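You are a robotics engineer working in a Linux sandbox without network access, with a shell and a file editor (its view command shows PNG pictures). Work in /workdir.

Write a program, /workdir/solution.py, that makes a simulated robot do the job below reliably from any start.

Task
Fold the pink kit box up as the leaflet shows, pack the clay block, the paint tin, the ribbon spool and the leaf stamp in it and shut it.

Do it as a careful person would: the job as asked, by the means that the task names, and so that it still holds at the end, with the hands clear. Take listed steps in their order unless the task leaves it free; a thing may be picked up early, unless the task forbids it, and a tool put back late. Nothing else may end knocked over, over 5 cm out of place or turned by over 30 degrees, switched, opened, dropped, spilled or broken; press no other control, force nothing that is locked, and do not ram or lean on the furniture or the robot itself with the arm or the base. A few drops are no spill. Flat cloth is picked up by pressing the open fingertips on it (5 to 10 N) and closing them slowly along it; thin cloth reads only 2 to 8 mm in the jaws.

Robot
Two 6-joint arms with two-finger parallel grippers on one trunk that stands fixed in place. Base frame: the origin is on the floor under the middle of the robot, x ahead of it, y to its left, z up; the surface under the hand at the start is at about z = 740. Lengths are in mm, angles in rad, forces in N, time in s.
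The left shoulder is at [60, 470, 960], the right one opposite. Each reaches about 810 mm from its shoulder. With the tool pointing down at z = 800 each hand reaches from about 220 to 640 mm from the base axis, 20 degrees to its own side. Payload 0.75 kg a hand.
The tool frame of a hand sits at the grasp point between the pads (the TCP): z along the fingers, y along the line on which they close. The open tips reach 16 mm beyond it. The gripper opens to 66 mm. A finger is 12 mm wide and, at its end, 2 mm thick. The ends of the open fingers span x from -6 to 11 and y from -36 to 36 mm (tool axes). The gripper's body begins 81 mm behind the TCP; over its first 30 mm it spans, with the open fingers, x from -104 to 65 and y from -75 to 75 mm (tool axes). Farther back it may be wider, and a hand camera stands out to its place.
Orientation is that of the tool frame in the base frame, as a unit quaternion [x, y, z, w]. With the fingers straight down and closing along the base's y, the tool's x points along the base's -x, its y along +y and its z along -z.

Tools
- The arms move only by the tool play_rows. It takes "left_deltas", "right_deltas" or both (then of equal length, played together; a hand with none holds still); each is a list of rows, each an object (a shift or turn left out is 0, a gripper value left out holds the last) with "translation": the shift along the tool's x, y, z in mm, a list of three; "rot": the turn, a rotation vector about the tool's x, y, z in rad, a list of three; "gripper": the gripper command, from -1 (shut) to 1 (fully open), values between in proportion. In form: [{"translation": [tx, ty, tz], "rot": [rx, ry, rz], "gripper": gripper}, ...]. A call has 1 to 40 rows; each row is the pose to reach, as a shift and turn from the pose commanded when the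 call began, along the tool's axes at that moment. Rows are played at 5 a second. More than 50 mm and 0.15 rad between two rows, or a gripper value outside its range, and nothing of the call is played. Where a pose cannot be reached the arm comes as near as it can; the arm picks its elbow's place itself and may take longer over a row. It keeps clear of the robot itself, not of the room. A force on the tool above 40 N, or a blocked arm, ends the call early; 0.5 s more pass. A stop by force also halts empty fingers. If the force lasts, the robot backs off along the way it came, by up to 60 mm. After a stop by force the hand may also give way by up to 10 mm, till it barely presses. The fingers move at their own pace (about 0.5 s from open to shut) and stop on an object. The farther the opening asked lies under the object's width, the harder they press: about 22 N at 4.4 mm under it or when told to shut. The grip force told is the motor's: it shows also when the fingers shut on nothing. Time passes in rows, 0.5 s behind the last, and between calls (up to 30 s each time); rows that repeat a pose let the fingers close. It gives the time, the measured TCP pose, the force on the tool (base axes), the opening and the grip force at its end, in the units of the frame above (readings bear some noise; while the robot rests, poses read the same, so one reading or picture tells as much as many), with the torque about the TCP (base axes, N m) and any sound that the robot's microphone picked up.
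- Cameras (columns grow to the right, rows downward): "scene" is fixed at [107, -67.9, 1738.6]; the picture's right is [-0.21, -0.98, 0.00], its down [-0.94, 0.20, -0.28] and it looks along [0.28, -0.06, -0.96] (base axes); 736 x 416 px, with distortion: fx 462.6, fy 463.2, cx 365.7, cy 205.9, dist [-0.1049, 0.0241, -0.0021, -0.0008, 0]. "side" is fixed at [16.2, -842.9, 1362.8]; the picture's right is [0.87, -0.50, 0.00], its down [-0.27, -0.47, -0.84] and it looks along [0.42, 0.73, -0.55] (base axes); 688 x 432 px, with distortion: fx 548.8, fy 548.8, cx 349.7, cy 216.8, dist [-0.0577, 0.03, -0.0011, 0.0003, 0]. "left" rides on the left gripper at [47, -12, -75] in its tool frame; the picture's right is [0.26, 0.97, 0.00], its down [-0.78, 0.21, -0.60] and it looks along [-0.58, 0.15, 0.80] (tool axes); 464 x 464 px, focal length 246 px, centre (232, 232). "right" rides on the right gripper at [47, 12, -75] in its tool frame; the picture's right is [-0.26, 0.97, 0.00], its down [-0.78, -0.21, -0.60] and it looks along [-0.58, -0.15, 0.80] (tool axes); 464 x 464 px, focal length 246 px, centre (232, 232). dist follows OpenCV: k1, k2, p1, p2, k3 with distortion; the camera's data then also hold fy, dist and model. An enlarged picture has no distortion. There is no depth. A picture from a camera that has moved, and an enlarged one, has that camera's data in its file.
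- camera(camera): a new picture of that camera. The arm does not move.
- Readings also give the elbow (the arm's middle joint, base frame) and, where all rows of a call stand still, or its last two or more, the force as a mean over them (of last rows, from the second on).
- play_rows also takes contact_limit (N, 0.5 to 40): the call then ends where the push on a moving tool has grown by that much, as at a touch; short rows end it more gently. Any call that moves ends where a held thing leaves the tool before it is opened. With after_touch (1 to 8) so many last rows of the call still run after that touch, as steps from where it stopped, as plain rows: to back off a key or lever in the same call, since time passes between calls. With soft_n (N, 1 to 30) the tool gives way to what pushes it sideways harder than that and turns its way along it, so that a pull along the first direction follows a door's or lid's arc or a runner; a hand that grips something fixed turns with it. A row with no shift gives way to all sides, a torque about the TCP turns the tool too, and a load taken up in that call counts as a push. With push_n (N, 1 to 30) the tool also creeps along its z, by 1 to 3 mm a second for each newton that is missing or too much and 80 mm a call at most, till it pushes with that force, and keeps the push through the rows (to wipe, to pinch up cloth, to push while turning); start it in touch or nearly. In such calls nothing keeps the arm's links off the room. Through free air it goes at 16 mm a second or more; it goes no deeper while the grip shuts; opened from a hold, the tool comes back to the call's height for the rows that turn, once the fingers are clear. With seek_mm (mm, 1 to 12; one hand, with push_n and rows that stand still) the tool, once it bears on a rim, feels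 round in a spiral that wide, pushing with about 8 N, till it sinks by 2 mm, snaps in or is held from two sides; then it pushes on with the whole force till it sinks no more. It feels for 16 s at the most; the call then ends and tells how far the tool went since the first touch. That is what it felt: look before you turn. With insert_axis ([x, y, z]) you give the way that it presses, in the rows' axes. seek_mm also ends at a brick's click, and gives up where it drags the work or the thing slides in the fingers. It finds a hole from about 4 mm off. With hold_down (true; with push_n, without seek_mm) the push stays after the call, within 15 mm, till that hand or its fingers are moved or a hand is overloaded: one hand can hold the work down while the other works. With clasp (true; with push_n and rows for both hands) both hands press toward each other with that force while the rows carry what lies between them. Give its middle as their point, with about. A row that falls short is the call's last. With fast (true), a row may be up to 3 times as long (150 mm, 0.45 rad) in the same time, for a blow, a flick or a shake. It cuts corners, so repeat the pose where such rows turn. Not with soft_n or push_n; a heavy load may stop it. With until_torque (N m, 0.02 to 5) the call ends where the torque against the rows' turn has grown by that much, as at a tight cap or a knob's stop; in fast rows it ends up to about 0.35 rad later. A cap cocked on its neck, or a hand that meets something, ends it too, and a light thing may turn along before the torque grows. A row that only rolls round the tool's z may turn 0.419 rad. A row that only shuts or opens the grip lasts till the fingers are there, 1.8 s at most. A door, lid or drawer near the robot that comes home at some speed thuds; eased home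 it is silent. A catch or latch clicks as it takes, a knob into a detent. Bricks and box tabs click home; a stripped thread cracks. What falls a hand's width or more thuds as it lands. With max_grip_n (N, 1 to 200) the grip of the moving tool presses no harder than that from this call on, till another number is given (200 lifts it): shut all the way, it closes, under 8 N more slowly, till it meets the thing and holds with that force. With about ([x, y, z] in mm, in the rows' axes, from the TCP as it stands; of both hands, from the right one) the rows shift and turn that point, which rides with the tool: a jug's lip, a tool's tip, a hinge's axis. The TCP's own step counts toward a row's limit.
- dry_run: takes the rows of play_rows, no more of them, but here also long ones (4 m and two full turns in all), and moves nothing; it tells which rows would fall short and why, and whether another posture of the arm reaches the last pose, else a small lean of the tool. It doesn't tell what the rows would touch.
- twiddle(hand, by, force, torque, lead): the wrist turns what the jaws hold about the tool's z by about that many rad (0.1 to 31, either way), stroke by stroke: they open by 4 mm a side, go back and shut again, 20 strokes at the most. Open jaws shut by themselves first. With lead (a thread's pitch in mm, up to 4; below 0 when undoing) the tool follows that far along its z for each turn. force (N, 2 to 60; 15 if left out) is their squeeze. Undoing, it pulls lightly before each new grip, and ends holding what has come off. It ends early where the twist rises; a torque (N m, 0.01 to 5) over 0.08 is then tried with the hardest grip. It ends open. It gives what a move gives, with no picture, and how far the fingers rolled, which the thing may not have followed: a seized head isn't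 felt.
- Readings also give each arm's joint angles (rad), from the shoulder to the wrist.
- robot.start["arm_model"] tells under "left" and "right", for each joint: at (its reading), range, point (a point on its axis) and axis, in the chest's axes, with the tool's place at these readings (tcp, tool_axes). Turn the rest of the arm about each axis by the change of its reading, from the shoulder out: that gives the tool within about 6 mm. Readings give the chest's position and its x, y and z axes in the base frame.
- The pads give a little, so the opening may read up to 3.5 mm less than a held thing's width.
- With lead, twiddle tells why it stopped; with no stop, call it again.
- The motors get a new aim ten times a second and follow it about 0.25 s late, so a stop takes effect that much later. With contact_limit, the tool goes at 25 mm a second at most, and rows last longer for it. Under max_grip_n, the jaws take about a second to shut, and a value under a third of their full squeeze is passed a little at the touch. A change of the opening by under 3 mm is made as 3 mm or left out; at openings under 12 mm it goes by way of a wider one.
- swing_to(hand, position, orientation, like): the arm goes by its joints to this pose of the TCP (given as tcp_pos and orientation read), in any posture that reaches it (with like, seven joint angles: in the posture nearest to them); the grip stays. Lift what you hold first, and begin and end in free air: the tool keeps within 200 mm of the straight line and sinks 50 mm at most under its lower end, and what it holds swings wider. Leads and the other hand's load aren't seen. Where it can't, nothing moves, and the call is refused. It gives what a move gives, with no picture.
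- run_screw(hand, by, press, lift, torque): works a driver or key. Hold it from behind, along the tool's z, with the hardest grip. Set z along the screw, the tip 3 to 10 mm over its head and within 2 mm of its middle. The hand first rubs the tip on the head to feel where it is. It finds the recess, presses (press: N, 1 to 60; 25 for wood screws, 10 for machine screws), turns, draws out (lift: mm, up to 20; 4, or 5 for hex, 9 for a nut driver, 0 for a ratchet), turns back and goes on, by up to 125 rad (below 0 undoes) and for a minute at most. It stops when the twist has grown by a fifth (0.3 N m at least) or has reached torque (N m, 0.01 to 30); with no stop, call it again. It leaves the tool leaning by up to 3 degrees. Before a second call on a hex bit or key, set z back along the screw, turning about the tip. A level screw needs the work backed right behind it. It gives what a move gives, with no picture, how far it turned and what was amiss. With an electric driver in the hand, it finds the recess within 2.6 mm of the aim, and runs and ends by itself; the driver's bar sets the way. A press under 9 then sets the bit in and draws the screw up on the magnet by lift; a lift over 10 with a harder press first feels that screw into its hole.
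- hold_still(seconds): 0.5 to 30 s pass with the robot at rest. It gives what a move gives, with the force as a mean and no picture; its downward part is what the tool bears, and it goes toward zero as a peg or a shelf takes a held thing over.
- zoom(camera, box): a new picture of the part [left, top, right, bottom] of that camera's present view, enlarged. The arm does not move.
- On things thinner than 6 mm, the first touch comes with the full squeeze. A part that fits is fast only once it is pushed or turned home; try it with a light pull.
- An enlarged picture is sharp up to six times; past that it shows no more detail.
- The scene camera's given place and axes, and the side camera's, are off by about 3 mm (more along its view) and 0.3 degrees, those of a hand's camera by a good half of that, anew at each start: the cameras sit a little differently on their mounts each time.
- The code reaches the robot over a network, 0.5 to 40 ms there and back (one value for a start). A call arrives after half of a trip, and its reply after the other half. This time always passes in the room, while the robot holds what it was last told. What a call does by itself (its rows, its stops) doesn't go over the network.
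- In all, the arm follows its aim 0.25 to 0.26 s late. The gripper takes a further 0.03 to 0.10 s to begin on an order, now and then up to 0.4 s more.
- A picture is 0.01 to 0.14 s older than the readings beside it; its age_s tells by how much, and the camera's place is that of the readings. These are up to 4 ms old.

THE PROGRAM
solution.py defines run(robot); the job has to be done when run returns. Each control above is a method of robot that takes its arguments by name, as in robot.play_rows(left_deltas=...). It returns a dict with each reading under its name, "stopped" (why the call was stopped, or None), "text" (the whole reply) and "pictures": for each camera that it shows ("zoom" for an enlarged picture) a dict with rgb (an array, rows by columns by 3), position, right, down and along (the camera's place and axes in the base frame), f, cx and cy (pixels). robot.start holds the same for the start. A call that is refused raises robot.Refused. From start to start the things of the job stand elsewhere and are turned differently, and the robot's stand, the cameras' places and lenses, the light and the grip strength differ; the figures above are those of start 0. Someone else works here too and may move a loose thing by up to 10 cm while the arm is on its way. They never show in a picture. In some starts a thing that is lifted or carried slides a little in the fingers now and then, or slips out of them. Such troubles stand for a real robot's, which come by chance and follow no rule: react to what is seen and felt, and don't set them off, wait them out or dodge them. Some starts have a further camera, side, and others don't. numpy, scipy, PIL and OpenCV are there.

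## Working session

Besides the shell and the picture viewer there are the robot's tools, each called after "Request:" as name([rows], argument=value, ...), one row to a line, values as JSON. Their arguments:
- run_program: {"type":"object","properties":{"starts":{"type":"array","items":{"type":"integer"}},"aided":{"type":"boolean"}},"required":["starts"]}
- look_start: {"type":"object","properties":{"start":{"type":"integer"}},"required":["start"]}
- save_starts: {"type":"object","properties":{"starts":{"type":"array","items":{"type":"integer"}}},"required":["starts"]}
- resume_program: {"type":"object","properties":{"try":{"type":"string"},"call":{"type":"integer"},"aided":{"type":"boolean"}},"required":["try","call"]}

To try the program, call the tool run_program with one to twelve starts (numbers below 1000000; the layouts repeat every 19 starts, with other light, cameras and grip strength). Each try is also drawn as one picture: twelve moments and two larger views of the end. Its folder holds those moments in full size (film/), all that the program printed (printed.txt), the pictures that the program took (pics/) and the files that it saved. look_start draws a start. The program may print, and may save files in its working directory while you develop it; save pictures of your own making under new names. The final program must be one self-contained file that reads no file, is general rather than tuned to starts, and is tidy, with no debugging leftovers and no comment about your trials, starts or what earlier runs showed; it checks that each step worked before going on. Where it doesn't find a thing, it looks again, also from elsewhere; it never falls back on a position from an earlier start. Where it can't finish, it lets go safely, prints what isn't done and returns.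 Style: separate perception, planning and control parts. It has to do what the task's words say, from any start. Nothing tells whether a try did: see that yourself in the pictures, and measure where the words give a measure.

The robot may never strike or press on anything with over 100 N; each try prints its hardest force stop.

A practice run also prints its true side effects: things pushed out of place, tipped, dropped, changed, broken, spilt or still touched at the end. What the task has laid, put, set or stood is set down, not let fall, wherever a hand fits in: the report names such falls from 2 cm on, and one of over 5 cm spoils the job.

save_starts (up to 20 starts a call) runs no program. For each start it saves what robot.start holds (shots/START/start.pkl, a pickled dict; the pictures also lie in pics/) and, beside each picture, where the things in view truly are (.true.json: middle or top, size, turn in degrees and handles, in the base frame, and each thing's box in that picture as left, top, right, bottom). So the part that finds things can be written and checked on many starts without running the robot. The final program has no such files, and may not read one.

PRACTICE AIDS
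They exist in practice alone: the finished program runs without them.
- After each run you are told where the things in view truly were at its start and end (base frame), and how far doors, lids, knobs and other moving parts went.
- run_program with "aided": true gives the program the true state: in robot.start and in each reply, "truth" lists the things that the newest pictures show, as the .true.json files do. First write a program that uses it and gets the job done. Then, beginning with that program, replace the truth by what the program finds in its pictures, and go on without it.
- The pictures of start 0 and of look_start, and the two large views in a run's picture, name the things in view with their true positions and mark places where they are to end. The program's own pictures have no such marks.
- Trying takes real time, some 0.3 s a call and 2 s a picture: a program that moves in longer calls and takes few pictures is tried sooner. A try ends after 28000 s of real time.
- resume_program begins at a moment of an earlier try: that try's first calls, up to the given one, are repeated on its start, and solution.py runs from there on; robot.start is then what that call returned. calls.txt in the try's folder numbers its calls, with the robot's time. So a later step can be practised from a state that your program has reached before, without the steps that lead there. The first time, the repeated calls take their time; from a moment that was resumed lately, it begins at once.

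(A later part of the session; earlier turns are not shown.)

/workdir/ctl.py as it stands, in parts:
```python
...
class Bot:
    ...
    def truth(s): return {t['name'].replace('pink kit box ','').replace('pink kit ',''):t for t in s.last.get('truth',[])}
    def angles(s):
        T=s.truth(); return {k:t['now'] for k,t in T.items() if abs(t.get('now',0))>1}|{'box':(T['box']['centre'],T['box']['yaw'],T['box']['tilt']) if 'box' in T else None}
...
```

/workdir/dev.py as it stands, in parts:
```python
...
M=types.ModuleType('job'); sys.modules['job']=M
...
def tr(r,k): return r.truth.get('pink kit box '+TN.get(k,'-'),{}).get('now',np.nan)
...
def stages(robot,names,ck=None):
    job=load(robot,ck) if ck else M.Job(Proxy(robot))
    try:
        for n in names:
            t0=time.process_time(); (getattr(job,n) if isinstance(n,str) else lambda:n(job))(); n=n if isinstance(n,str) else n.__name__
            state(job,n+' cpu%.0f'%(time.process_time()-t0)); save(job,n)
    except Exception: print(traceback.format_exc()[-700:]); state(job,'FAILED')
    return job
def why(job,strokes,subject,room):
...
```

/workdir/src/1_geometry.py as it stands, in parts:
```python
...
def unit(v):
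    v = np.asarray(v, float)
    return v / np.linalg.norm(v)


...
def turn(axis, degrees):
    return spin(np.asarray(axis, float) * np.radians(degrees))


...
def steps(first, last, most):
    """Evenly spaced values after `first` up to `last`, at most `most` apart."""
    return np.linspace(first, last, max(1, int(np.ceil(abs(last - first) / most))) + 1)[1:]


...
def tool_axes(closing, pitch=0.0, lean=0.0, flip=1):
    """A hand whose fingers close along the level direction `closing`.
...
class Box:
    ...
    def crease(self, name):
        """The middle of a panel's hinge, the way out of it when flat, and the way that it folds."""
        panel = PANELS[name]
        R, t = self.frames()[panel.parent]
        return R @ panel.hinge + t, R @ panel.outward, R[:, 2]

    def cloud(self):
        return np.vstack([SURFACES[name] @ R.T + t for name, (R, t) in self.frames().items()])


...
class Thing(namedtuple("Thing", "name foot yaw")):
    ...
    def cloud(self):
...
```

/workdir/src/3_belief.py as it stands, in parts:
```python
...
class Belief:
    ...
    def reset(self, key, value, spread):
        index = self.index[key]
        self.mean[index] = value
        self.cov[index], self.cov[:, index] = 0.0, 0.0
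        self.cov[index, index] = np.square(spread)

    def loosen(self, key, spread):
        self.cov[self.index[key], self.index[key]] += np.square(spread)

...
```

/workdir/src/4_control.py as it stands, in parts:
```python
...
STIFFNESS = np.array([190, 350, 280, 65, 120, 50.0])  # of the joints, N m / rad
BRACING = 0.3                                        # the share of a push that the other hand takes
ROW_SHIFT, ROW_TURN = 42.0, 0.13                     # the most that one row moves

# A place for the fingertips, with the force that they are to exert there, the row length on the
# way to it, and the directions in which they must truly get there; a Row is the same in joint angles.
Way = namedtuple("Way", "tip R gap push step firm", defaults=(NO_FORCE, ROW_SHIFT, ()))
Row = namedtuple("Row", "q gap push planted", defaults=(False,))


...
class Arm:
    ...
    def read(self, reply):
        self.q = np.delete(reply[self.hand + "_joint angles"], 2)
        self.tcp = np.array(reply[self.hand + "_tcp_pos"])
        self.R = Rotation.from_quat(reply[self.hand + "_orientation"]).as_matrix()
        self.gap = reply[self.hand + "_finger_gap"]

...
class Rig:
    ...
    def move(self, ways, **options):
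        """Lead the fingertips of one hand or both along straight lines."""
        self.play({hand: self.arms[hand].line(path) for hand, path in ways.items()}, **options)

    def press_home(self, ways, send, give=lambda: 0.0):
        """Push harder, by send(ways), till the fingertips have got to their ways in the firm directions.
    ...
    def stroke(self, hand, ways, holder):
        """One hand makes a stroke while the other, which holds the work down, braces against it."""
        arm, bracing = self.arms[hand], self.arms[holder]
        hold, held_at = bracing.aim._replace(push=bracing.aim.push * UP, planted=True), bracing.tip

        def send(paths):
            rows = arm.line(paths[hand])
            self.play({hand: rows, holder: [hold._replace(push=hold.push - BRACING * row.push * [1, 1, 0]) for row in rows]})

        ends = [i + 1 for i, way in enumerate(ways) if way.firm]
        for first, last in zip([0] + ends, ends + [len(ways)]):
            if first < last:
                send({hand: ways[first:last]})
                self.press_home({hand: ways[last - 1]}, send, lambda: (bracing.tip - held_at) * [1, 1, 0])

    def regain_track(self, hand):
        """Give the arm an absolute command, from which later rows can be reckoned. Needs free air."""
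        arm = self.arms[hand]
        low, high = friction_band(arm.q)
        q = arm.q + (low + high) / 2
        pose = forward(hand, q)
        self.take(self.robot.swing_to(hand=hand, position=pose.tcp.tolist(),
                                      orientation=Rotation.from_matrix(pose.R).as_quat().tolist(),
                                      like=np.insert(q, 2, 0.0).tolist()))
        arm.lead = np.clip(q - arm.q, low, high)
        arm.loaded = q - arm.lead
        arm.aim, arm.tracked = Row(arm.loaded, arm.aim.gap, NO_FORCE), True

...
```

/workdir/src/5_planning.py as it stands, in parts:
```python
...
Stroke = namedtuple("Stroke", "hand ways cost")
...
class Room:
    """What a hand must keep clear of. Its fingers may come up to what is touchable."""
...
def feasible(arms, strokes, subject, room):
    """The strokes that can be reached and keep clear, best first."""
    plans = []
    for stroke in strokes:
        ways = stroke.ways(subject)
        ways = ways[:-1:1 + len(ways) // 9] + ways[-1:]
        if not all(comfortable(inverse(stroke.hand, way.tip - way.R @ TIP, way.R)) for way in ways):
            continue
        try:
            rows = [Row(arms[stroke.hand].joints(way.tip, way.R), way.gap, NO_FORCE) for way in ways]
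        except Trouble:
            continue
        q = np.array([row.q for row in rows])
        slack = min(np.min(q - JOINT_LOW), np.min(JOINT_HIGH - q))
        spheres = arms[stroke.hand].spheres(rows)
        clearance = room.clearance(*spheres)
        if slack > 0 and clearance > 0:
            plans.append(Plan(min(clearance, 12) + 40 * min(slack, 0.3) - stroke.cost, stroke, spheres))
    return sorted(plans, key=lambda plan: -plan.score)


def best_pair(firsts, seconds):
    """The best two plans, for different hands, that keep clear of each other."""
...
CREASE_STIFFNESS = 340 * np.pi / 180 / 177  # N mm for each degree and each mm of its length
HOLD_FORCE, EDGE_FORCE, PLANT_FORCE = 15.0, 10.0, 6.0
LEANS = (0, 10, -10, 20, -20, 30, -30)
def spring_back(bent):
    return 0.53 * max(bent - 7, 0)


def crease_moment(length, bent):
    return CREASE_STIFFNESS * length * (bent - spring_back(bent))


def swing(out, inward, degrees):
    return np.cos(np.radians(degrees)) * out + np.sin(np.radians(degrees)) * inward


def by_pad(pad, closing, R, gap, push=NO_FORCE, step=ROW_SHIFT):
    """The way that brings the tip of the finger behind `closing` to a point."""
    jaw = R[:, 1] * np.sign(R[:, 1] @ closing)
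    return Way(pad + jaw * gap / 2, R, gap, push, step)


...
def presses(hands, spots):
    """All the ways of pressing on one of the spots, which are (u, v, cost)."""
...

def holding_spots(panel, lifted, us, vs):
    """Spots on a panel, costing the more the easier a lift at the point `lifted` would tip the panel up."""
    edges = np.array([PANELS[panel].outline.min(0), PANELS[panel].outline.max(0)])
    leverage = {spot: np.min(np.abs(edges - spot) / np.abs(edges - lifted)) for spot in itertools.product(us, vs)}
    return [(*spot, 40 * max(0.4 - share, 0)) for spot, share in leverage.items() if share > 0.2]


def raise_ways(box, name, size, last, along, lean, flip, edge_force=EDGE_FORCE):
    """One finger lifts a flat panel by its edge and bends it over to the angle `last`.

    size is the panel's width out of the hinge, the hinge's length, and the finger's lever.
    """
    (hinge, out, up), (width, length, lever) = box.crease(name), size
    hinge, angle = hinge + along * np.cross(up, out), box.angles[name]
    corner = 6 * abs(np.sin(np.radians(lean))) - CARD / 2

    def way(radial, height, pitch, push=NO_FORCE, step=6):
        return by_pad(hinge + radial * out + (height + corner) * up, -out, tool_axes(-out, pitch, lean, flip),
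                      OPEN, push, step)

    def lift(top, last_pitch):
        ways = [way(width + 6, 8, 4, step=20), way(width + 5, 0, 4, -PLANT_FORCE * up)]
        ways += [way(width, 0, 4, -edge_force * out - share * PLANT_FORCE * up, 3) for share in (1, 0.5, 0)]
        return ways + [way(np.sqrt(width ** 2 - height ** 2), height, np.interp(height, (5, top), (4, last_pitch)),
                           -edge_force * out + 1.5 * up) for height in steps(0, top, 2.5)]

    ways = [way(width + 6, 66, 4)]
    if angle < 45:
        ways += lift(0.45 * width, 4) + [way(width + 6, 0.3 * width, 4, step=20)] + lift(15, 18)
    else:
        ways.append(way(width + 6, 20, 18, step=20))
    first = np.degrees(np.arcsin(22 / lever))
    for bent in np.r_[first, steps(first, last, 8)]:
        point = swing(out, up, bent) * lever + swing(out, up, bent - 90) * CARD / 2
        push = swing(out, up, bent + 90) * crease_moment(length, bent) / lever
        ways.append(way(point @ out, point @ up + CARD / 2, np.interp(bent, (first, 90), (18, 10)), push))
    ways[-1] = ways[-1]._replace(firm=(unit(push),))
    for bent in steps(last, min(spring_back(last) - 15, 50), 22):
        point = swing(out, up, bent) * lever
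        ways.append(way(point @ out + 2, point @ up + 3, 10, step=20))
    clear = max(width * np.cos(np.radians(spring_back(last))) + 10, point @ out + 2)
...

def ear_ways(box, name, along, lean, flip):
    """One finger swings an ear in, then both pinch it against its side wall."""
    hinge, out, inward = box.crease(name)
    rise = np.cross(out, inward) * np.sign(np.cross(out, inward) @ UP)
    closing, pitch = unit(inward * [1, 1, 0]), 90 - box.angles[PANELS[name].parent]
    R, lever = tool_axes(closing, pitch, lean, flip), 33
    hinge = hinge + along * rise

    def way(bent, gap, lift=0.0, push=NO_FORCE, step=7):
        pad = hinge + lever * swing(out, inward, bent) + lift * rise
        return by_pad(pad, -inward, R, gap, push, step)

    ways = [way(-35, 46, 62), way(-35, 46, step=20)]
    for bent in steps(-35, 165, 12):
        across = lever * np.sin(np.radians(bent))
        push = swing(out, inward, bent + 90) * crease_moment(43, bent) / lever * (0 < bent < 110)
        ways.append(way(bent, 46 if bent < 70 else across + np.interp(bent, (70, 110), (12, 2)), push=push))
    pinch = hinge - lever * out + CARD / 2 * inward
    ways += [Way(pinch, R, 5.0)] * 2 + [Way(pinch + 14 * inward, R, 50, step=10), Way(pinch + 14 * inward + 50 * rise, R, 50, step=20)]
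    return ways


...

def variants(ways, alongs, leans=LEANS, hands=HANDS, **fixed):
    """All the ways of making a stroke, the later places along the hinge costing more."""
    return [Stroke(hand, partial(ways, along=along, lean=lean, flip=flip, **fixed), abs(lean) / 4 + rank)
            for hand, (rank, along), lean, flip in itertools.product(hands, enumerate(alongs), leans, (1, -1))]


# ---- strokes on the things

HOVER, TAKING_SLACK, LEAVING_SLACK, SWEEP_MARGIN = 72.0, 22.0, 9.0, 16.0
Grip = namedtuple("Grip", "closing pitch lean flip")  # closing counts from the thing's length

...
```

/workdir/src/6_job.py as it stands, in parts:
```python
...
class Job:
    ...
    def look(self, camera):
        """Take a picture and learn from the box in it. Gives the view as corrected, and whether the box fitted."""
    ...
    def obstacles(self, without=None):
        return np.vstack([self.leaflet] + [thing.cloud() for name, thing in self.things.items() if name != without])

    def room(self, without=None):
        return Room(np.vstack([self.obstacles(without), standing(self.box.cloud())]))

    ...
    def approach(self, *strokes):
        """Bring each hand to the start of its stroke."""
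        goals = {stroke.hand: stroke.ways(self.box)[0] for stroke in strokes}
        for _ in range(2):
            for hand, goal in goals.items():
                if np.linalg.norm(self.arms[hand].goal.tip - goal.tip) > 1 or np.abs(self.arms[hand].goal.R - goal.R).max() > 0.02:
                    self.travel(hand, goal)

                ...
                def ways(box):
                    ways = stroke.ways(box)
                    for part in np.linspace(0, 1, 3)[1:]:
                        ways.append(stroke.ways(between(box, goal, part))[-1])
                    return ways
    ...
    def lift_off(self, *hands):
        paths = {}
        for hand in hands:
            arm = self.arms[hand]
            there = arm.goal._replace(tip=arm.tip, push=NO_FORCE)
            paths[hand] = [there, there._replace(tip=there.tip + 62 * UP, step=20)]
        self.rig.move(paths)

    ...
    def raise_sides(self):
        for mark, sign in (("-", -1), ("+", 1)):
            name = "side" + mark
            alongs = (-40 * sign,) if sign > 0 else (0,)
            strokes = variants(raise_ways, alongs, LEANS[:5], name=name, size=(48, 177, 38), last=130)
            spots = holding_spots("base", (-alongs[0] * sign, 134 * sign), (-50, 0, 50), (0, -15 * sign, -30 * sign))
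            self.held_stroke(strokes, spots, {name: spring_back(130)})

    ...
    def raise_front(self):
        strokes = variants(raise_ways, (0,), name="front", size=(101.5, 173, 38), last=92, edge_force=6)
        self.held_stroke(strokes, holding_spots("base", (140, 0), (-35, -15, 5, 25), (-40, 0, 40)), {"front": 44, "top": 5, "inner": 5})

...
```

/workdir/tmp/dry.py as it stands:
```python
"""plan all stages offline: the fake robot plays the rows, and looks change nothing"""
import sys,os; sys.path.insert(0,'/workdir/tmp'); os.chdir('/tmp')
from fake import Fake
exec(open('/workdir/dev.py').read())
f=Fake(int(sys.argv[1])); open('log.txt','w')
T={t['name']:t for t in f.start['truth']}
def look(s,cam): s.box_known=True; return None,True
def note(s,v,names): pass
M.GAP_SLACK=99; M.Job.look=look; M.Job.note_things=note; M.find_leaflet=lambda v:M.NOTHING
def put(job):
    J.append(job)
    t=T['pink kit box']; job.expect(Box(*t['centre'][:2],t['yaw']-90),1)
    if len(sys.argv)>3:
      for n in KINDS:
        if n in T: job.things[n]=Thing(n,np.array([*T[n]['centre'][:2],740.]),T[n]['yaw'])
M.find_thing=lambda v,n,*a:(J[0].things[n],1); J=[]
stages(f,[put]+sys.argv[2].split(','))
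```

```bash
cd /workdir && grep -E '^(S|pair)' runs/026_start5/log.txt | cut -c1-170
```

```text
pair ('right', {'along': 0, 'lean': -10, 'flip': 1, 'name': 'side-', 'size': (48, 177, 38), 'last': 130}) ('left', {'spot': [50, 15], 'closing': 225, 'pitch': 40, 'lean':
S 0 cmd [54. 67.] push [0. 0.] is [52.8 68.2] p3.9 ang 0.3 edge 48.0 0.3 H -0.0 -0.0 box 0 z0
S 1 cmd [54.  9.] push [0. 0.] is [52.8  9. ] p3.9 ang 0.3 edge 48.0 0.3 H -0.0 -0.0 box 0 z0
S 2 cmd [53.  1.] push [ 0. -6.] is [52.9  2.4] p4.0 ang 0.3 edge 48.0 0.3 H 0.1 -0.0 box 0 z0
S 3 cmd [48.  1.] push [-10.  -6.] is [52.9  2.4] p3.9 ang 0.3 edge 48.0 0.3 H 0.3 -0.0 box 0 z0
S 4 cmd [48.  1.] push [-10.  -3.] is [49.4  2.5] p4.1 ang 0.3 edge 48.0 0.3 H 0.4 -0.1 box 0 z0
S 5 cmd [48.  1.] push [-10.  -0.] is [49.3  3.4] p4.1 ang 1.0 edge 48.0 0.8 H 0.4 -0.1 box 0 z0
S 6 cmd [47.9  3.4] push [-10.    1.5] is [49.2  3.7] p4.1 ang 1.2 edge 48.0 1.0 H 0.4 0.0 box 0 z0
S 7 cmd [47.8  5.8] push [-10.    1.5] is [49.4  4.4] p4.2 ang 2.2 edge 48.0 1.8 H 0.4 0.0 box 0 z0
S 8 cmd [47.5  8.2] push [-10.    1.5] is [48.8  5.8] p4.2 ang 4.0 edge 47.9 3.3 H 0.4 0.0 box 0 z0
S 9 cmd [47.  10.6] push [-10.    1.5] is [48.9  8. ] p4.2 ang 6.6 edge 47.7 5.5 H 0.4 0.0 box 0 z0
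S 10 cmd [46.5 13. ] push [-10.    1.5] is [48.9  9.2] p4.2 ang 7.9 edge 47.5 6.6 H 0.4 0.0 box 0 z0
S 11 cmd [45.8 15.4] push [-10.    1.5] is [48.3 11.2] p4.0 ang 10.4 edge 47.2 8.7 H 0.3 0.0 box 0 z0
S 12 cmd [45.  17.8] push [-10.    1.5] is [47.9 13.6] p3.7 ang 13.2 edge 46.7 11.0 H 0.3 0.0 box 0 z0
S 13 cmd [44.  20.2] push [-10.    1.5] is [34.8 19. ] p4.7 ang -0.0 edge 48.0 -0.0 H 0.4 0.0 box 0 z0
S 14 cmd [42.9 22.6] push [-10.    1.5] is [28.2 22.4] p5.0 ang 0.0 edge 48.0 0.0 H 0.4 0.0 box 0 z0
S 15 cmd [54.  15.4] push [0. 0.] is [54.7 15.7] p3.9 ang 0.0 edge 48.0 0.0 H 0.5 0.0 box 1 z0
S 16 cmd [54.  9.] push [0. 0.] is [54.8 11.1] p4.0 ang 0.0 edge 48.0 0.0 H 0.5 0.0 box 1 z0
S 17 cmd [53.  1.] push [ 0. -6.] is [54.5  2.7] p4.0 ang 0.0 edge 48.0 0.0 H 0.5 0.0 box 1 z0
S 18 cmd [48.  1.] push [-10.  -6.] is [52.6  2.4] p3.9 ang 0.0 edge 48.0 0.0 H 0.6 -0.2 box 1 z0
S 19 cmd [48.  1.] push [-10.  -3.] is [49.5  2.9] p4.0 ang 0.0 edge 48.0 0.0 H 0.5 -0.2 box 1 z0
S 20 cmd [48.  1.] push [-10.  -0.] is [49.4  3.3] p4.0 ang 0.5 edge 48.0 0.4 H 0.5 -0.2 box 1 z0
S 21 cmd [47.9  3.5] push [-10.    1.5] is [49.2  3.6] p4.0 ang 0.9 edge 48.0 0.8 H 0.6 -0.2 box 1 z0
S 22 cmd [47.7  6. ] push [-10.    1.5] is [49.1  4.2] p4.1 ang 1.9 edge 48.0 1.6 H 0.6 -0.2 box 1 z0
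S 23 cmd [47.4  8.5] push [-10.    1.5] is [48.8  7.3] p7.2 ang 5.4 edge 47.8 4.5 H 0.5 -0.2 box 1 z0
S 24 cmd [46.9 11. ] push [-10.    1.5] is [48.6 10.5] p10.8 ang 9.4 edge 47.4 7.8 H 0.5 -0.2 box 1 z0
S 25 cmd [46.3 13.5] push [-10.    1.5] is [48. 13.] p14.1 ang 12.4 edge 46.9 10.3 H 0.5 -0.2 box 1 z0
S 26 cmd [45.6 16. ] push [-10.    1.5] is [47.4 14.7] p17.5 ang 14.4 edge 46.5 11.9 H 0.4 -0.2 box 1 z0
S 27 cmd [31.8 23.3] push [-1.8  2.6] is [30.5 23.4] p17.5 ang 0.0 edge 48.0 0.0 H 0.5 -0.2 box -0 z0
S 28 cmd [28.6 27.5] push [-2.6  2.7] is [25.5 28.3] p16.6 ang 0.0 edge 48.0 0.0 H 0.6 -0.3 box -0 z0
S 29 cmd [24.9 31.2] push [-3.4  2.7] is [20.2 32.2] p16.0 ang 0.0 edge 48.0 0.0 H 0.6 -0.2 box -0 z0
S 30 cmd [20.8 34.3] push [-4.2  2.5] is [14.8 34.7] p14.9 ang 0.0 edge 48.0 0.0 H 0.6 -0.2 box -0 z0
S 31 cmd [16.2 36.9] push [-5.1  2.2] is [ 8.6 36.9] p13.8 ang 0.0 edge 48.0 0.0 H 0.6 -0.2 box -0 z0
S 32 cmd [11.3 38.7] push [-5.9  1.6] is [ 2.6 38.7] p12.6 ang 0.0 edge 48.0 0.0 H 0.6 -0.2 box -0 z0
S 33 cmd [ 6.2 40. ] push [-6.6  0.8] is [-3.7 39.1] p11.8 ang 0.0 edge 48.0 0.0 H 0.6 -0.2 box -0 z0
S 34 cmd [ 1.  40.5] push [-7.2 -0.1] is [-9.5 39.5] p10.9 ang 0.0 edge 48.0 0.0 H 0.6 -0.2 box -0 z0
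S 35 cmd [-4.2 40.2] push [-7.7 -1.1] is [-15.5  38.9] p10.4 ang 0.0 edge 48.0 0.0 H 0.6 0.0 box -0 z0
S 36 cmd [-9.4 39.3] push [-8.  -2.4] is [-21.9  37.2] p10.4 ang 0.0 edge 48.0 0.0 H 0.6 0.0 box -0 z0
S 37 cmd [-14.3  37.7] push [-8.2 -3.7] is [-27.6  34.1] p10.5 ang 0.0 edge 48.0 0.0 H 0.6 0.0 box -0 z0
S 38 cmd [-19.   35.4] push [-8.1 -5.1] is [-31.7  30.9] p10.5 ang 0.0 edge 48.0 0.0 H 0.6 0.0 box -0 z0
S 39 cmd [-23.4  32.5] push [-7.8 -6.5] is [-23.5  32.2] p9.9 ang 0.0 edge 48.0 0.0 H 0.7 0.0 box -0 z0
S 40 cmd [-11.   39.8] push [0. 0.] is [-10.1  40.9] p9.7 ang 0.0 edge 48.0 0.0 H 0.7 0.0 box -0 z0
S 41 cmd [ 2. 42.] push [0. 0.] is [ 1.2 42. ] p9.6 ang 0.0 edge 48.0 0.0 H 0.7 0.0 box -0 z0
S 42 cmd [15.  39.8] push [0. 0.] is [15.6 41.4] p10.0 ang 0.0 edge 48.0 0.0 H 0.6 0.0 box -0 z0
S 43 cmd [26.4 33.2] push [0. 0.] is [26.9 35.6] p9.8 ang 0.0 edge 48.0 0.0 H 0.6 0.0 box -0 z0
S 44 cmd [30.1 31. ] push [0. 0.] is [30.7 30.8] p4.0 ang 0.0 edge 48.0 0.0 H 0.6 0.0 box -0 z0
S 45 cmd [30.1 67. ] push [0. 0.] is [29.5 65.6] p3.7 ang 0.0 edge 48.0 0.0 H 0.6 0.0 box -0 z0
pair ('left', {'along': -40, 'lean': 0, 'flip': 1, 'name': 'side+', 'size': (48, 177, 38), 'last': 130}) ('right', {'spot': [-50, -15], 'closing': 45, 'pitch': 40, 'lean'
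S 0 cmd [54. 66.] push [0. 0.] is [51.9 70.3] p4.2 ang 0.1 edge 48.0 0.1 H 0.0 -0.1 box 0 z0
S 1 cmd [54.  8.] push [0. 0.] is [53.4  9.3] p3.9 ang 0.1 edge 48.0 0.1 H 0.0 -0.1 box 0 z0
S 2 cmd [53.  0.] push [ 0. -6.] is [55.9 -1.2] p3.6 ang 0.1 edge 48.0 0.1 H -0.1 -0.2 box 0 z0
S 3 cmd [48.  0.] push [-10.  -6.] is [46.1 -1.3] p4.2 ang 0.1 edge 48.0 0.1 H -0.3 -0.1 box 0 z0
S 4 cmd [48.  0.] push [-10.  -3.] is [45.2 -1.2] p4.4 ang 0.1 edge 48.0 0.1 H -0.5 0.1 box -1 z0
S 5 cmd [48.  0.] push [-10.  -0.] is [43.4 -0.6] p4.9 ang 0.7 edge 48.0 0.6 H -1.2 -0.2 box -2 z0
S 6 cmd [47.9  2.4] push [-10.    1.5] is [43.1  1.5] p4.9 ang 3.3 edge 47.9 2.8 H -1.4 -0.2 box -2 z0
S 7 cmd [47.8  4.8] push [-10.    1.5] is [43.3  3.3] p4.7 ang 5.6 edge 47.8 4.7 H -1.3 -0.2 box -2 z0
S 8 cmd [47.5  7.2] push [-10.    1.5] is [43.3  5.6] p4.7 ang 7.1 edge 47.6 5.9 H -1.3 -0.2 box -2 z0
S 9 cmd [47.   9.6] push [-10.    1.5] is [36.1 16.4] p6.2 ang 0.5 edge 48.0 0.4 H -1.3 -0.2 box -3 z0
S 10 cmd [46.5 12. ] push [-10.    1.5] is [35.6 18.9] p6.3 ang 0.5 edge 48.0 0.4 H -1.3 -0.2 box -3 z0
S 11 cmd [45.8 14.4] push [-10.    1.5] is [34.6 21.4] p6.3 ang 0.5 edge 48.0 0.4 H -1.2 -0.2 box -3 z0
S 12 cmd [45.  16.8] push [-10.    1.5] is [33.9 22.7] p6.3 ang 0.5 edge 48.0 0.4 H -1.2 -0.2 box -3 z0
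S 13 cmd [44.  19.2] push [-10.    1.5] is [33.4 25.4] p6.3 ang 0.5 edge 48.0 0.4 H -1.2 -0.2 box -3 z0
S 14 cmd [42.9 21.6] push [-10.    1.5] is [32.5 27.3] p6.2 ang 0.5 edge 48.0 0.4 H -1.2 -0.2 box -2 z0
S 15 cmd [54.  14.4] push [0. 0.] is [53.8 13.7] p4.1 ang 0.5 edge 48.0 0.4 H -1.2 -0.2 box -2 z0
S 16 cmd [54.  8.] push [0. 0.] is [55.6  7.2] p4.0 ang 0.5 edge 48.0 0.4 H -1.2 -0.2 box -2 z0
S 17 cmd [53.  0.] push [ 0. -6.] is [58.5 -1.3] p3.1 ang 0.5 edge 48.0 0.4 H -1.3 -0.2 box -2 z0
S 18 cmd [48.  0.] push [-10.  -6.] is [43.4 -1.2] p4.9 ang 0.1 edge 48.0 0.1 H -1.3 -0.2 box -3 z0
S 19 cmd [48.  0.] push [-10.  -3.] is [43.1 -1. ] p4.8 ang 0.3 edge 48.0 0.3 H -1.4 -0.2 box -3 z0
S 20 cmd [48.  0.] push [-10.  -0.] is [42.8 -0.7] p4.8 ang 0.8 edge 48.0 0.7 H -1.6 -0.2 box -3 z0
S 21 cmd [47.9  2.5] push [-10.    1.5] is [42.3  1.6] p4.8 ang 3.4 edge 47.9 2.8 H -1.6 -0.2 box -4 z0
S 22 cmd [47.7  5. ] push [-10.    1.5] is [42.   3.4] p4.9 ang 5.7 edge 47.8 4.8 H -1.7 -0.2 box -4 z0
S 23 cmd [47.4  7.5] push [-10.    1.5] is [42.3  5.6] p8.5 ang 7.2 edge 47.6 6.0 H -2.0 -0.1 box -4 z0
S 24 cmd [46.9 10. ] push [-10.    1.5] is [35.  16.2] p13.0 ang 0.5 edge 48.0 0.4 H -1.8 -0.1 box -4 z0
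S 25 cmd [46.3 12.5] push [-10.    1.5] is [35.4 19.8] p16.5 ang 0.5 edge 48.0 0.4 H -1.8 -0.0 box -4 z0
S 26 cmd [45.6 15. ] push [-10.    1.5] is [34.4 22. ] p19.8 ang 0.5 edge 48.0 0.4 H -1.8 -0.0 box -4 z0
S 27 cmd [31.8 22.3] push [-1.8  2.6] is [28.4 26.4] p18.8 ang 0.5 edge 48.0 0.4 H -1.8 -0.0 box -4 z0
S 28 cmd [28.6 26.4] push [-2.6  2.7] is [24.3 31.7] p17.6 ang 0.5 edge 48.0 0.4 H -1.8 -0.1 box -4 z0
S 29 cmd [24.9 30.1] push [-3.4  2.7] is [19.8 35.6] p16.5 ang 0.5 edge 48.0 0.4 H -1.9 -0.1 box -4 z0
S 30 cmd [20.8 33.3] push [-4.2  2.5] is [14.8 38.7] p15.7 ang 0.5 edge 48.0 0.4 H -1.8 -0.1 box -4 z0
S 31 cmd [16.2 35.8] push [-5.1  2.2] is [ 9.9 41.7] p14.7 ang 0.5 edge 48.0 0.4 H -1.9 -0.1 box -4 z0
S 32 cmd [11.3 37.7] push [-5.9  1.6] is [ 4.9 43.5] p13.4 ang 0.5 edge 48.0 0.4 H -1.9 -0.1 box -4 z0
S 33 cmd [ 6.2 38.9] push [-6.6  0.8] is [-0.  44.1] p12.3 ang 0.5 edge 48.0 0.4 H -1.8 -0.1 box -4 z0
S 34 cmd [ 1.  39.4] push [-7.2 -0.1] is [-5.5 43.9] p11.3 ang 0.5 edge 48.0 0.4 H -1.9 -0.1 box -4 z0
S 35 cmd [-4.2 39.2] push [-7.7 -1.1] is [-10.5  43.2] p11.1 ang 0.5 edge 48.0 0.4 H -1.9 -0.1 box -4 z0
S 36 cmd [-9.4 38.3] push [-8.  -2.4] is [-14.9  41.1] p10.8 ang 0.5 edge 48.0 0.4 H -1.9 -0.1 box -4 z0
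S 37 cmd [-14.3  36.6] push [-8.2 -3.7] is [-18.3  37.6] p10.8 ang 0.5 edge 48.0 0.4 H -1.9 -0.1 box -4 z0
S 38 cmd [-19.   34.3] push [-8.1 -5.1] is [-22.1  32.6] p10.8 ang 0.5 edge 48.0 0.4 H -1.9 -0.1 box -4 z0
S 39 cmd [-23.4  31.4] push [-7.8 -6.5] is [-24.8  30.8] p10.0 ang 0.5 edge 48.0 0.4 H -1.9 -0.1 box -4 z0
S 40 cmd [-11.   38.7] push [0. 0.] is [-9.8 37.8] p10.0 ang 0.5 edge 48.0 0.4 H -1.8 -0.1 box -4 z0
S 41 cmd [ 2. 41.] push [0. 0.] is [ 2.1 39.7] p9.8 ang 0.5 edge 48.0 0.4 H -1.8 -0.1 box -4 z0
S 42 cmd [15.  38.7] push [0. 0.] is [15.5 37.6] p9.8 ang 0.5 edge 48.0 0.4 H -1.8 -0.1 box -4 z0
S 43 cmd [26.4 32.1] push [0. 0.] is [27.1 30.8] p9.9 ang 0.5 edge 48.0 0.4 H -1.8 -0.1 box -4 z0
S 44 cmd [30.1 30. ] push [0. 0.] is [31.3 31.3] p4.1 ang 0.5 edge 48.0 0.4 H -1.8 -0.1 box -4 z0
S 45 cmd [30.1 66. ] push [0. 0.] is [30.8 65.4] p3.8 ang 0.5 edge 48.0 0.4 H -1.8 -0.1 box -3 z0
```

```bash
cd /workdir && cat > solution.py <<'E'
exec(open('/workdir/dev.py').read())
def margin(job):
    r=job.rig.robot; M.HOLD_FORCE=19; M.BRACING=0.4
    for mark,sign,along in (('-',-1,0),('+',1,-40)):
        name='side'+mark; job.look('scene')
        strokes=variants(raise_ways,(along,),(0,),name=name,size=(48,177,38),last=130)
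        spots = holding_spots("base", (-along * sign, 134 * sign), (-50, 0, 50), (0, -15 * sign, -30 * sign))
        w,h=M.best_pair(feasible(job.arms,strokes,job.box,Room(job.obstacles())),feasible(job.arms,presses(HANDS,spots),job.box,job.room()))
        k=w.ways.keywords; job.approach(h,w); job.look(w.hand); A=job.arms[w.hand]; H=job.arms[h.hand]; print(w.hand)
        for lean,yaw,twist in ((0,0,0),(0,6,0),(0,-6,0),(10,8,0),(10,-8,0),(0,6,1),(0,-6,1)):
            box=job.box; hinge,out,up=box.crease(name); side=np.cross(up,out); hinge=hinge+along*side; c0=np.array(r.truth['pink kit box']['centre'])
            def way(rad,z,push=NO_FORCE,step=6,pitch=4,lean=lean,yaw=yaw):
                R=turn(up,yaw)@tool_axes(-out,pitch,lean,k['flip'])
                return by_pad(hinge+(rad+6*abs(R[:,0]@out))*out+(z+6*abs(R[2,0])-1.4)*up,-out,R,OPEN,push,step)
            def go(*ways): job.rig.stroke(w.hand,list(ways),h.hand); return '%.1f'%tr(r,name)
            job.rig.move({h.hand:h.ways(box)}); P=15
            R=way(0,0).R; fore=-np.sign(R[:,0]@out)*R[:,0]
            s='l%d y%d t%d fore-z %.1f:'%(lean,yaw,twist,12*fore[2])
            go(way(55,8,step=20),way(54,0,-6*up),way(48,0,-P*out-6*up,3)); kw={}
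            if twist:
                l2=max((-14,14),key=lambda l:(lambda R2:R2[2,0]*np.sign(R2[:,0]@fore))(way(0,0,lean=l).R)); kw=dict(lean=l2)
                s+=' tw '+go(way(48,0,-P*out-5*up,lean=l2/2),way(48,0,-P*out-5*up,**kw)); kw=dict(lean=l2,yaw=-yaw,pitch=12)
                s+=' '+go(way(48,0,-P*out-5*up,**kw))
            s+=' up '+go(way(48,0,-P*out-3*up,**kw),way(48,0,-P*out,**kw),way(47.5,5,-P*out+up,2.5,**kw))
            z=5
            for _ in range(3):
                z+=9-48*np.sin(np.radians(tr(r,name))) if tr(r,name)>1.5 else 2; z=min(z,14); s+=' '+go(way(47.2,z,-P*out+up,2.5,**kw))
            s+=' box %.0f | '%((r.truth['pink kit box']['centre']-c0)@out)
            for p in (12,9,7,5,3,1,-1):
                if tr(r,name)>2: s+='%d:%s '%(p,go(way(47.2,z,-p*out+up,**kw)))
            print(s)
            go(way(57,z),way(55,66,step=25,lean=0,yaw=0)); job.lift_off(h.hand); job.belief.loosen('box',[4,4,2]); job.look(w.hand)
def run(robot):
    stages(robot,[margin],'/workdir/runs/022_start5/ck_slide_blank.pkl')
E
```

```text
(no output)
```

Request:
resume_program(try="022_start5", call=57, aided=true)

```text
start 5: the program ran to its end; ended at 344 s after 169 calls; force stops 0; side effects: none; picture: runs/027_start5/film.png
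truly, at the start (base frame, mm): pink kit box middle [331.0, -135.0, 741.0], turned 140.0 degrees; clay block middle [491.0, 110.0, 749.0], turned -37.0 degrees; pink kit box inside top [330.0, -136.0, 743.0], turned 140.0 degrees; paint tin middle [553.0, 53.0, 749.0], turned -134.0 degrees; ribbon spool middle [524.0, -193.0, 749.0], turned -118.0 degrees; leaf stamp middle [597.0, -105.0, 749.0], turned -106.0 degrees; pink kit box right front ear middle [323.0, 27.0, 741.0], turned to -0.0 degrees (shut 90.0, open 0.0); pink kit box inner wall middle [441.0, -5.0, 741.0], turned to 0.0 degrees (shut 90.0, open 0.0); pink kit box wall top middle [423.0, -26.0, 741.0], turned to -0.0 degrees (shut 90.0, open 0.0); pink kit box front wall middle [406.0, -46.0, 741.0], turned to -0.0 degrees (shut 90.0, open 0.0); pink kit box right side middle [246.0, -63.0, 741.0], turned to 0.0 degrees (shut 90.0, open 0.0); leaflet middle [489.0, -474.0, 873.0], turned -128.0 degrees; pink kit box left back ear middle [340.0, -294.0, 741.0], turned to 0.0 degrees (shut 90.0, open 0.0); pink kit box left side middle [415.0, -206.0, 741.0], turned to 0.0 degrees (shut 90.0, open 0.0); pink kit box left front ear middle [491.0, -117.0, 741.0], turned to -0.0 degrees (shut 90.0, open 0.0); pink kit box back wall middle [256.0, -223.0, 741.0], turned to -0.0 degrees (shut 90.0, open 0.0)
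truly, at the end (base frame, mm): pink kit box middle [391.0, -102.0, 741.0], turned 123.0 degrees; clay block middle [521.0, 253.0, 749.0], turned -95.0 degrees; pink kit box inside top [390.0, -103.0, 743.0], turned 123.0 degrees; paint tin middle [592.0, 183.0, 749.0], turned -103.0 degrees; ribbon spool middle [529.0, -203.0, 749.0], turned -115.0 degrees; leaf stamp middle [602.0, -107.0, 749.0], turned -98.0 degrees; pink kit box right side middle [330.0, -10.0, 742.0], turned to 0.3 degrees (shut 90.0, open 0.0); pink kit box back wall middle [295.0, -166.0, 742.0], turned to 0.2 degrees (shut 90.0, open 0.0); pink kit box right front ear middle [428.0, 55.0, 742.0], turned to 0.0 degrees (shut 90.0, open 0.0); pink kit box left side middle [452.0, -195.0, 742.0], turned to 0.1 degrees (shut 90.0, open 0.0); pink kit box left back ear middle [356.0, -258.0, 742.0], turned to 0.2 degrees (shut 90.0, open 0.0); pink kit box right back ear middle [234.0, -74.0, 742.0], turned to 0.4 degrees (shut 90.0, open 0.0); pink kit box front wall middle [488.0, -39.0, 742.0], turned to 0.2 degrees (shut 90.0, open 0.0); pink kit box wall top middle [511.0, -23.0, 742.0], turned to 0.5 degrees (shut 90.0, open 0.0); pink kit box lid middle [202.0, -227.0, 742.0], turned to -0.2 degrees (shut 90.0, open 0.0); pink kit box inner wall middle [533.0, -9.0, 742.0], turned to -0.0 degrees (shut 90.0, open 0.0)
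truly, parts that move: pink kit box right front ear turns from 90 (shut) to 0 (open) degrees: -0 at the start, -0 to -0 on the way, 0 at the end; pink kit box inner wall turns from 90 (shut) to 0 (open) degrees: 0 at the start, 0 to 0 on the way, -0 at the end; pink kit box wall top turns from 90 (shut) to 0 (open) degrees: -0 at the start, -0 to 0.6 on the way, 0.5 at the end; pink kit box front wall turns from 90 (shut) to 0 (open) degrees: -0 at the start, -0 to 0.5 on the way, 0.2 at the end; pink kit box right side turns from 90 (shut) to 0 (open) degrees: 0 at the start, 0 to 11.9 on the way, 0.3 at the end; pink kit box left back ear turns from 90 (shut) to 0 (open) degrees: 0 at the start, 0 to 0.2 on the way, 0.2 at the end; pink kit box left side turns from 90 (shut) to 0 (open) degrees: 0 at the start, 0 to 12.1 on the way, 0.1 at the end; pink kit box left front ear turns from 90 (shut) to 0 (open) degrees: -0 at the start, -0 to 0.1 on the way, 0.1 at the end
right
l0 y0 t0 fore-z 0.0: up 2.9 8.9 10.3 11.1 box 0 | 12:11.6 9:0.0 
l0 y6 t0 fore-z -0.0: up 2.8 8.0 10.0 10.4 box 1 | 12:11.4 9:0.0 
l0 y-6 t0 fore-z 0.0: up 3.9 7.7 10.7 11.2 box 0 | 12:11.6 9:11.1 7:0.0 
l10 y8 t0 fore-z -2.1: up 2.5 8.0 10.9 11.4 box 0 | 12:11.6 9:0.0 
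l10 y-8 t0 fore-z 2.1: up 0.0 0.0 0.0 0.0 box 1 | 
l0 y6 t1 fore-z -0.0: tw 3.1 3.5 up 5.3 9.7 10.9 11.1 box 1 | 12:11.4 9:11.7 7:12.0 5:10.4 3:0.1 
l0 y-6 t1 fore-z 0.0: tw 3.3 3.7 up 6.1 9.2 10.8 11.3 box 1 | 12:11.8 9:12.1 7:12.1 5:11.0 3:10.1 1:0.0 
left
l0 y0 t0 fore-z 0.0: up 3.1 9.0 10.4 11.3 box -3 | 12:0.1 
l0 y6 t0 fore-z -0.0: up 4.0 9.9 11.4 11.8 box -4 | 12:0.0 
l0 y-6 t0 fore-z 0.0: up 3.4 10.3 10.7 11.3 box -3 | 12:0.0 
l10 y8 t0 fore-z -2.1: up 5.8 9.2 10.5 0.1 box -3 | 
l10 y-8 t0 fore-z 2.1: up 0.1 0.1 0.1 0.1 box -4 | 
l0 y6 t1 fore-z 0.0: tw 3.1 3.3 up 8.3 9.2 11.3 11.7 box -2 | 12:0.3 
l0 y-6 t1 fore-z 0.0: tw 3.1 3.3 up 6.3 9.0 11.4 11.9 box -1 | 12:11.0 9:9.2 7:0.3 
margin cpu14 #226 t=344 box [206.7 345.2] 33.2 err [-0.8  4.1  0.2]
```

```bash
cd /workdir
python3 - <<'E'
p='src/4_control.py'; s=open(p).read()
s=s.replace('''# A place for the fingertips, with the force that they are to exert there, the row length on the
# way to it, and the directions in which they must truly get there; a Row is the same in joint angles.
Way = namedtuple("Way", "tip R gap push step firm", defaults=(NO_FORCE, ROW_SHIFT, ()))
''','''# A place for the fingertips, with the force that they are to exert there, the row length on the
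# way to it, the directions in which they must truly get there, and those in which they feel for
# the work. A Row is the same in joint angles.
Way = namedtuple("Way", "tip R gap push step firm feel", defaults=(NO_FORCE, ROW_SHIFT, (), ()))
''')
s=s.replace("BRACING = 0.3   ","BRACING = 0.4   ")
a=s.index("        ends = [i + 1 for i, way in enumerate(ways) if way.firm]"); b=s.index("    def regain_track")
s=s[:a]+'''        while ways:
            count = next((i + 1 for i, way in enumerate(ways) if way.firm or way.feel), len(ways))
            last = ways[count - 1]
            send({hand: ways[:count]})
            self.press_home({hand: last}, send, lambda: (bracing.tip - held_at) * [1, 1, 0])
            beyond = sum(direction * np.clip((arm.tip - last.tip) @ direction, 0, 7) for direction in last.feel)
            ways, held_at = [way._replace(tip=way.tip + beyond) for way in ways[count:]], held_at + beyond * 0

'''+s[b:]
s=s.replace("ways, held_at = [way._replace(tip=way.tip + beyond) for way in ways[count:]], held_at + beyond * 0","ways = [way._replace(tip=way.tip + beyond) for way in ways[count:]]\n            held_at = bracing.tip if last.feel else held_at")
open(p,'w').write(s)
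p='src/5_planning.py'; s=open(p).read()
s=s.replace("HOLD_FORCE, EDGE_FORCE, PLANT_FORCE = 15.0, 10.0, 6.0","HOLD_FORCE, EDGE_FORCE, PLANT_FORCE = 19.0, 14.0, 6.0")
a=s.index("def holding_spots"); b=s.index("def ear_ways")
s=s[:a]+'''def holding_spots(panel, lifted, us, vs):
    """Spots on a panel to hold it against a lift and a push at the point `lifted` beyond its edge.

    A spot costs the more, the easier the panel would tip up or turn about it.
    """
    edges = np.array([PANELS[panel].outline.min(0), PANELS[panel].outline.max(0)])
    beside = (edges[0] < lifted) & (lifted < edges[1])
    leverage = {spot: np.min(np.abs(edges - spot) / np.abs(edges - lifted)) for spot in itertools.product(us, vs)}
    return [(*spot, 40 * max(0.35 - share, 0) + np.abs(np.subtract(spot, lifted)) @ beside / 6)
            for spot, share in leverage.items() if share > 0.2]


def raise_ways(box, name, size, last, along, lean, twist, flip, gap=26):
    """One finger gets under a flat panel and bends it over to the angle `last`.

    The fingertip stands on the table with one corner against the card's edge. It leans so that
    this corner lifts the edge, and turns so that its other corner goes under the card.
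    size is the panel's width out of the hinge, the hinge's length, and the finger's lever.
    """
    (hinge, out, up), (width, length, lever) = box.crease(name), size
    hinge, angle = hinge + along * np.cross(up, out), box.angles[name]

    def way(radial, height, pitch, lean=0.0, yaw=0.0, push=NO_FORCE, step=6, gap=OPEN):
        R = turn(up, yaw * twist) @ tool_axes(-out, pitch, lean, flip)
        pad = hinge + (radial + 6 * abs(R[:, 0] @ out)) * out + (height - CARD / 2 + 6 * abs(R[2, 0])) * up
        return by_pad(pad, -out, R, gap, push, step)

    if angle < 45:
        edge, planted = -EDGE_FORCE * out, -PLANT_FORCE * up
        ways = [way(width + 7, 66, 4, 0, 6), way(width + 7, 8, 4, 0, 6, step=20), way(width + 6, 0, 4, 0, 6, planted),
                way(width, 0, 4, 0, 6, edge + planted, 3), way(width, 0, 4, 0, 6, edge + planted * 0.7)._replace(feel=(-out,))]
        ways += [way(width, 0, 4, lean * twist, 6, edge + planted * 0.7) for lean in (5, 10, 15)]
        ways += [way(width, 0, pitch, 15 * twist, yaw, edge + planted * 0.7) for pitch, yaw in ((7, -1), (12, -8))]
        for height in steps(0, 14, 3.5):
            ways.append(way(np.sqrt(width ** 2 - (height + 4) ** 2) - height / 3, height, 12 + height, 15 * twist, -8,
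                            edge * (1 - height / 30)))
    else:
        ways = [way(width + 6, 66, 4, lean), way(width + 6, 20, 22, lean, step=20)]
    first = np.degrees(np.arcsin(22 / lever))
    for bent in np.r_[first, steps(first, last, 8)]:
        point = swing(out, up, bent) * lever + swing(out, up, bent - 90) * CARD / 2
        push = swing(out, up, bent + 90) * crease_moment(length, bent) / lever
        settled = np.interp(bent, (first, 75), (0, 1)) if angle < 45 else 1
        ways.append(way(point @ out, point @ up + CARD / 2, np.interp(bent, (first, 90), (25, 12)),
                        15 * twist + settled * (lean - 15 * twist), -8 * (1 - settled), push,
                        gap=np.interp(bent, (first, 90), (OPEN, gap))))
    ways[-1] = ways[-1]._replace(firm=(unit(push),))
    for bent in steps(last, min(spring_back(last) - 15, 50), 22):
        point = swing(out, up, bent) * lever
        ways.append(way(point @ out + 2, point @ up + 3, 10, lean, step=20, gap=max(gap, 40)))
    clear = max(width * np.cos(np.radians(spring_back(last))) + 10, point @ out + 2)
    return ways + [way(clear, 30, 4, lean, step=20), way(clear, width + 18, 4, lean, step=25)]


'''+s[b:]
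s=s.replace('''def variants(ways, alongs, leans=LEANS, hands=HANDS, **fixed):
    """All the ways of making a stroke, the later places along the hinge costing more."""
    return [Stroke(hand, partial(ways, along=along, lean=lean, flip=flip, **fixed), abs(lean) / 4 + rank)
            for hand, (rank, along), lean, flip in itertools.product(hands, enumerate(alongs), leans, (1, -1))]
''','''def variants(ways, alongs, leans=LEANS, hands=HANDS, **fixed):
    """All the ways of making a stroke, the later places along the hinge costing more."""
    return [Stroke(hand, partial(ways, along=along, lean=lean, flip=flip, **fixed), abs(lean) / 4 + rank)
            for hand, (rank, along), lean, flip in itertools.product(hands, enumerate(alongs), leans, (1, -1))]


def raisings(name, alongs, **fixed):
    return [stroke for twist in (1, -1)
            for stroke in variants(raise_ways, alongs, (0, 15 * twist), name=name, twist=twist, **fixed)]
''')
s=s.replace("ways = ways[:-1:1 + len(ways) // 9] + ways[-1:]","ways = ways[:-1:1 + len(ways) // 14] + ways[-1:]")
open(p,'w').write(s)
p='src/6_job.py'; s=open(p).read()
s=s.replace("variants(raise_ways, alongs, LEANS[:5], name=name, size=(48, 177, 38), last=130)","raisings(name, alongs, size=(48, 177, 38), last=130)")
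s=s.replace('variants(raise_ways, (0,), name="front", size=(101.5, 173, 38), last=92, edge_force=6)','raisings("front", (0,), size=(101.5, 173, 38), last=92, gap=OPEN)')
s=s.replace("(-50, 0, 50), (0, -15 * sign, -30 * sign))","(-40, 0, 40), (-10 * sign, -25 * sign, -38 * sign))")
open(p,'w').write(s)
E
cat > /tmp/chk.py <<'E'
exec(open('/workdir/dev.py').read())
b=Box(300,0,45); 
for flip in (1,-1):
  for twist in (1,-1):
    w=raise_ways(b,'side-',(48,177,38),130,0,0,twist,flip); h,out,up=b.crease('side-')
    R=w[3].R; s=-np.sign(R[:,0]@out); print(flip,twist,'A rise',12*s*w[7].R[2,0],'B lead',12*s*w[9].R[:,0]@out)
E
python3 /tmp/chk.py; python3 tmp/dry.py 5 slide_blank,raise_sides,fold_front_ears,raise_front,roll_front 2>&1 | tail -5; grep -E 'plans|pair' /tmp/log.txt
```

```text
1 1 A rise -3.0982628990022087 B lead 0.9737169255514567
1 -1 A rise -3.0982628990022087 B lead 0.9737169255514556
-1 1 A rise -3.0982628990022087 B lead 0.9737169255514567
-1 -1 A rise -3.0982628990022087 B lead 0.9737169255514556
  File "<string>", line 45, in b
  File "ALL", line 922, in best_pair
job.Trouble: the two hands find no room for this step

FAILED #38 t=109 box [210. 315.] 45.0 err [40.2 60.8 -5. ] side+=65/0 side-=65/0 frontE+=85/-0 frontE-=85/-0
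plans 114 184
pair ('left', None) ('right', None)
plans 4 385
pair ('right', {'along': 0, 'lean': -15, 'flip': 1, 'name': 'side-', 'twist': -1, 'size': (48, 177, 38), 'last': 130}) ('left', {'spot': [40, 10], 'closing': 225, 'pitch': 40, 'lean': 0, 'flip': -1})
plans 8 877
pair ('left', {'along': -40, 'lean': 0, 'flip': -1, 'name': 'side+', 'twist': 1, 'size': (48, 177, 38), 'last': 130}) ('right', {'spot': [0, -10], 'closing': 0, 'pitch': 25, 'lean': 20, 'flip': 1})
plans 2 193
pair ('right', {'along': -6, 'lean': -20, 'flip': -1, 'name': 'front ear-'}) ('left', {'spot': [40, 55], 'closing': 225, 'pitch': 15, 'lean': 0, 'flip': -1})
plans 10 275
pair ('left', {'along': -6, 'lean': 10, 'flip': 1, 'name': 'front ear+'}) ('right', {'spot': [0, -55], 'closing': 0, 'pitch': 0, 'lean': 0, 'flip': 1})
plans 0 0
```

```bash
cd /workdir && sed -i 's/R = turn(up, yaw \* twist) @/R = turn(up, -yaw * twist) @/' src/5_planning.py && python3 /tmp/chk.py; cat > /tmp/w.py <<'E'
import sys; sys.argv=['x','5','slide_blank']
exec(open('/workdir/tmp/dry.py').read())
job=J[0]
for k,a in {'side+':65,'side-':65,'front ear+':85,'front ear-':85}.items(): job.belief.reset(k,a,.1)
b=job.box; before,after=b.cloud(),b.bent({"front": 44, "top": 5, "inner": 5}).cloud(); still=before[np.linalg.norm(after - before, axis=1) < 15]
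why(job,raisings("front", (0,40,-40), size=(101.5, 173, 38), last=92, gap=OPEN),b,Room(job.obstacles(),still))
E
python3 /tmp/w.py
```

```text
1 1 A rise 3.0982628990022087 B lead 2.2526244954580608
1 -1 A rise 3.0982628990022087 B lead 2.25262449545806
-1 1 A rise 3.0982628990022087 B lead 2.2526244954580608
-1 -1 A rise 3.0982628990022087 B lead 2.25262449545806
put cpu0 #0 t=0 box [138.6 329.5] 50.0 err [0. 0. 0.] 
slide_blank cpu2 #10 t=27 box [210. 315.] 45.0 err [40.2 60.8 -5. ] 
left {'along': 0, 'lean': 15, 'flip': 1, 'twist': 1, 'gap': 66.0} slack -0.19 way21 q6 
left {'along': 40, 'lean': 0, 'flip': 1, 'twist': 1, 'gap': 66.0} slack -0.19 way25 q6 
left {'along': 40, 'lean': 0, 'flip': -1, 'twist': 1, 'gap': 66.0} slack 0.15 way2 q2 
left {'along': 40, 'lean': 15, 'flip': 1, 'twist': 1, 'gap': 66.0} slack -0.19 way22 q6 
left {'along': 40, 'lean': 15, 'flip': -1, 'twist': 1, 'gap': 66.0} slack 0.15 way2 q2 
```

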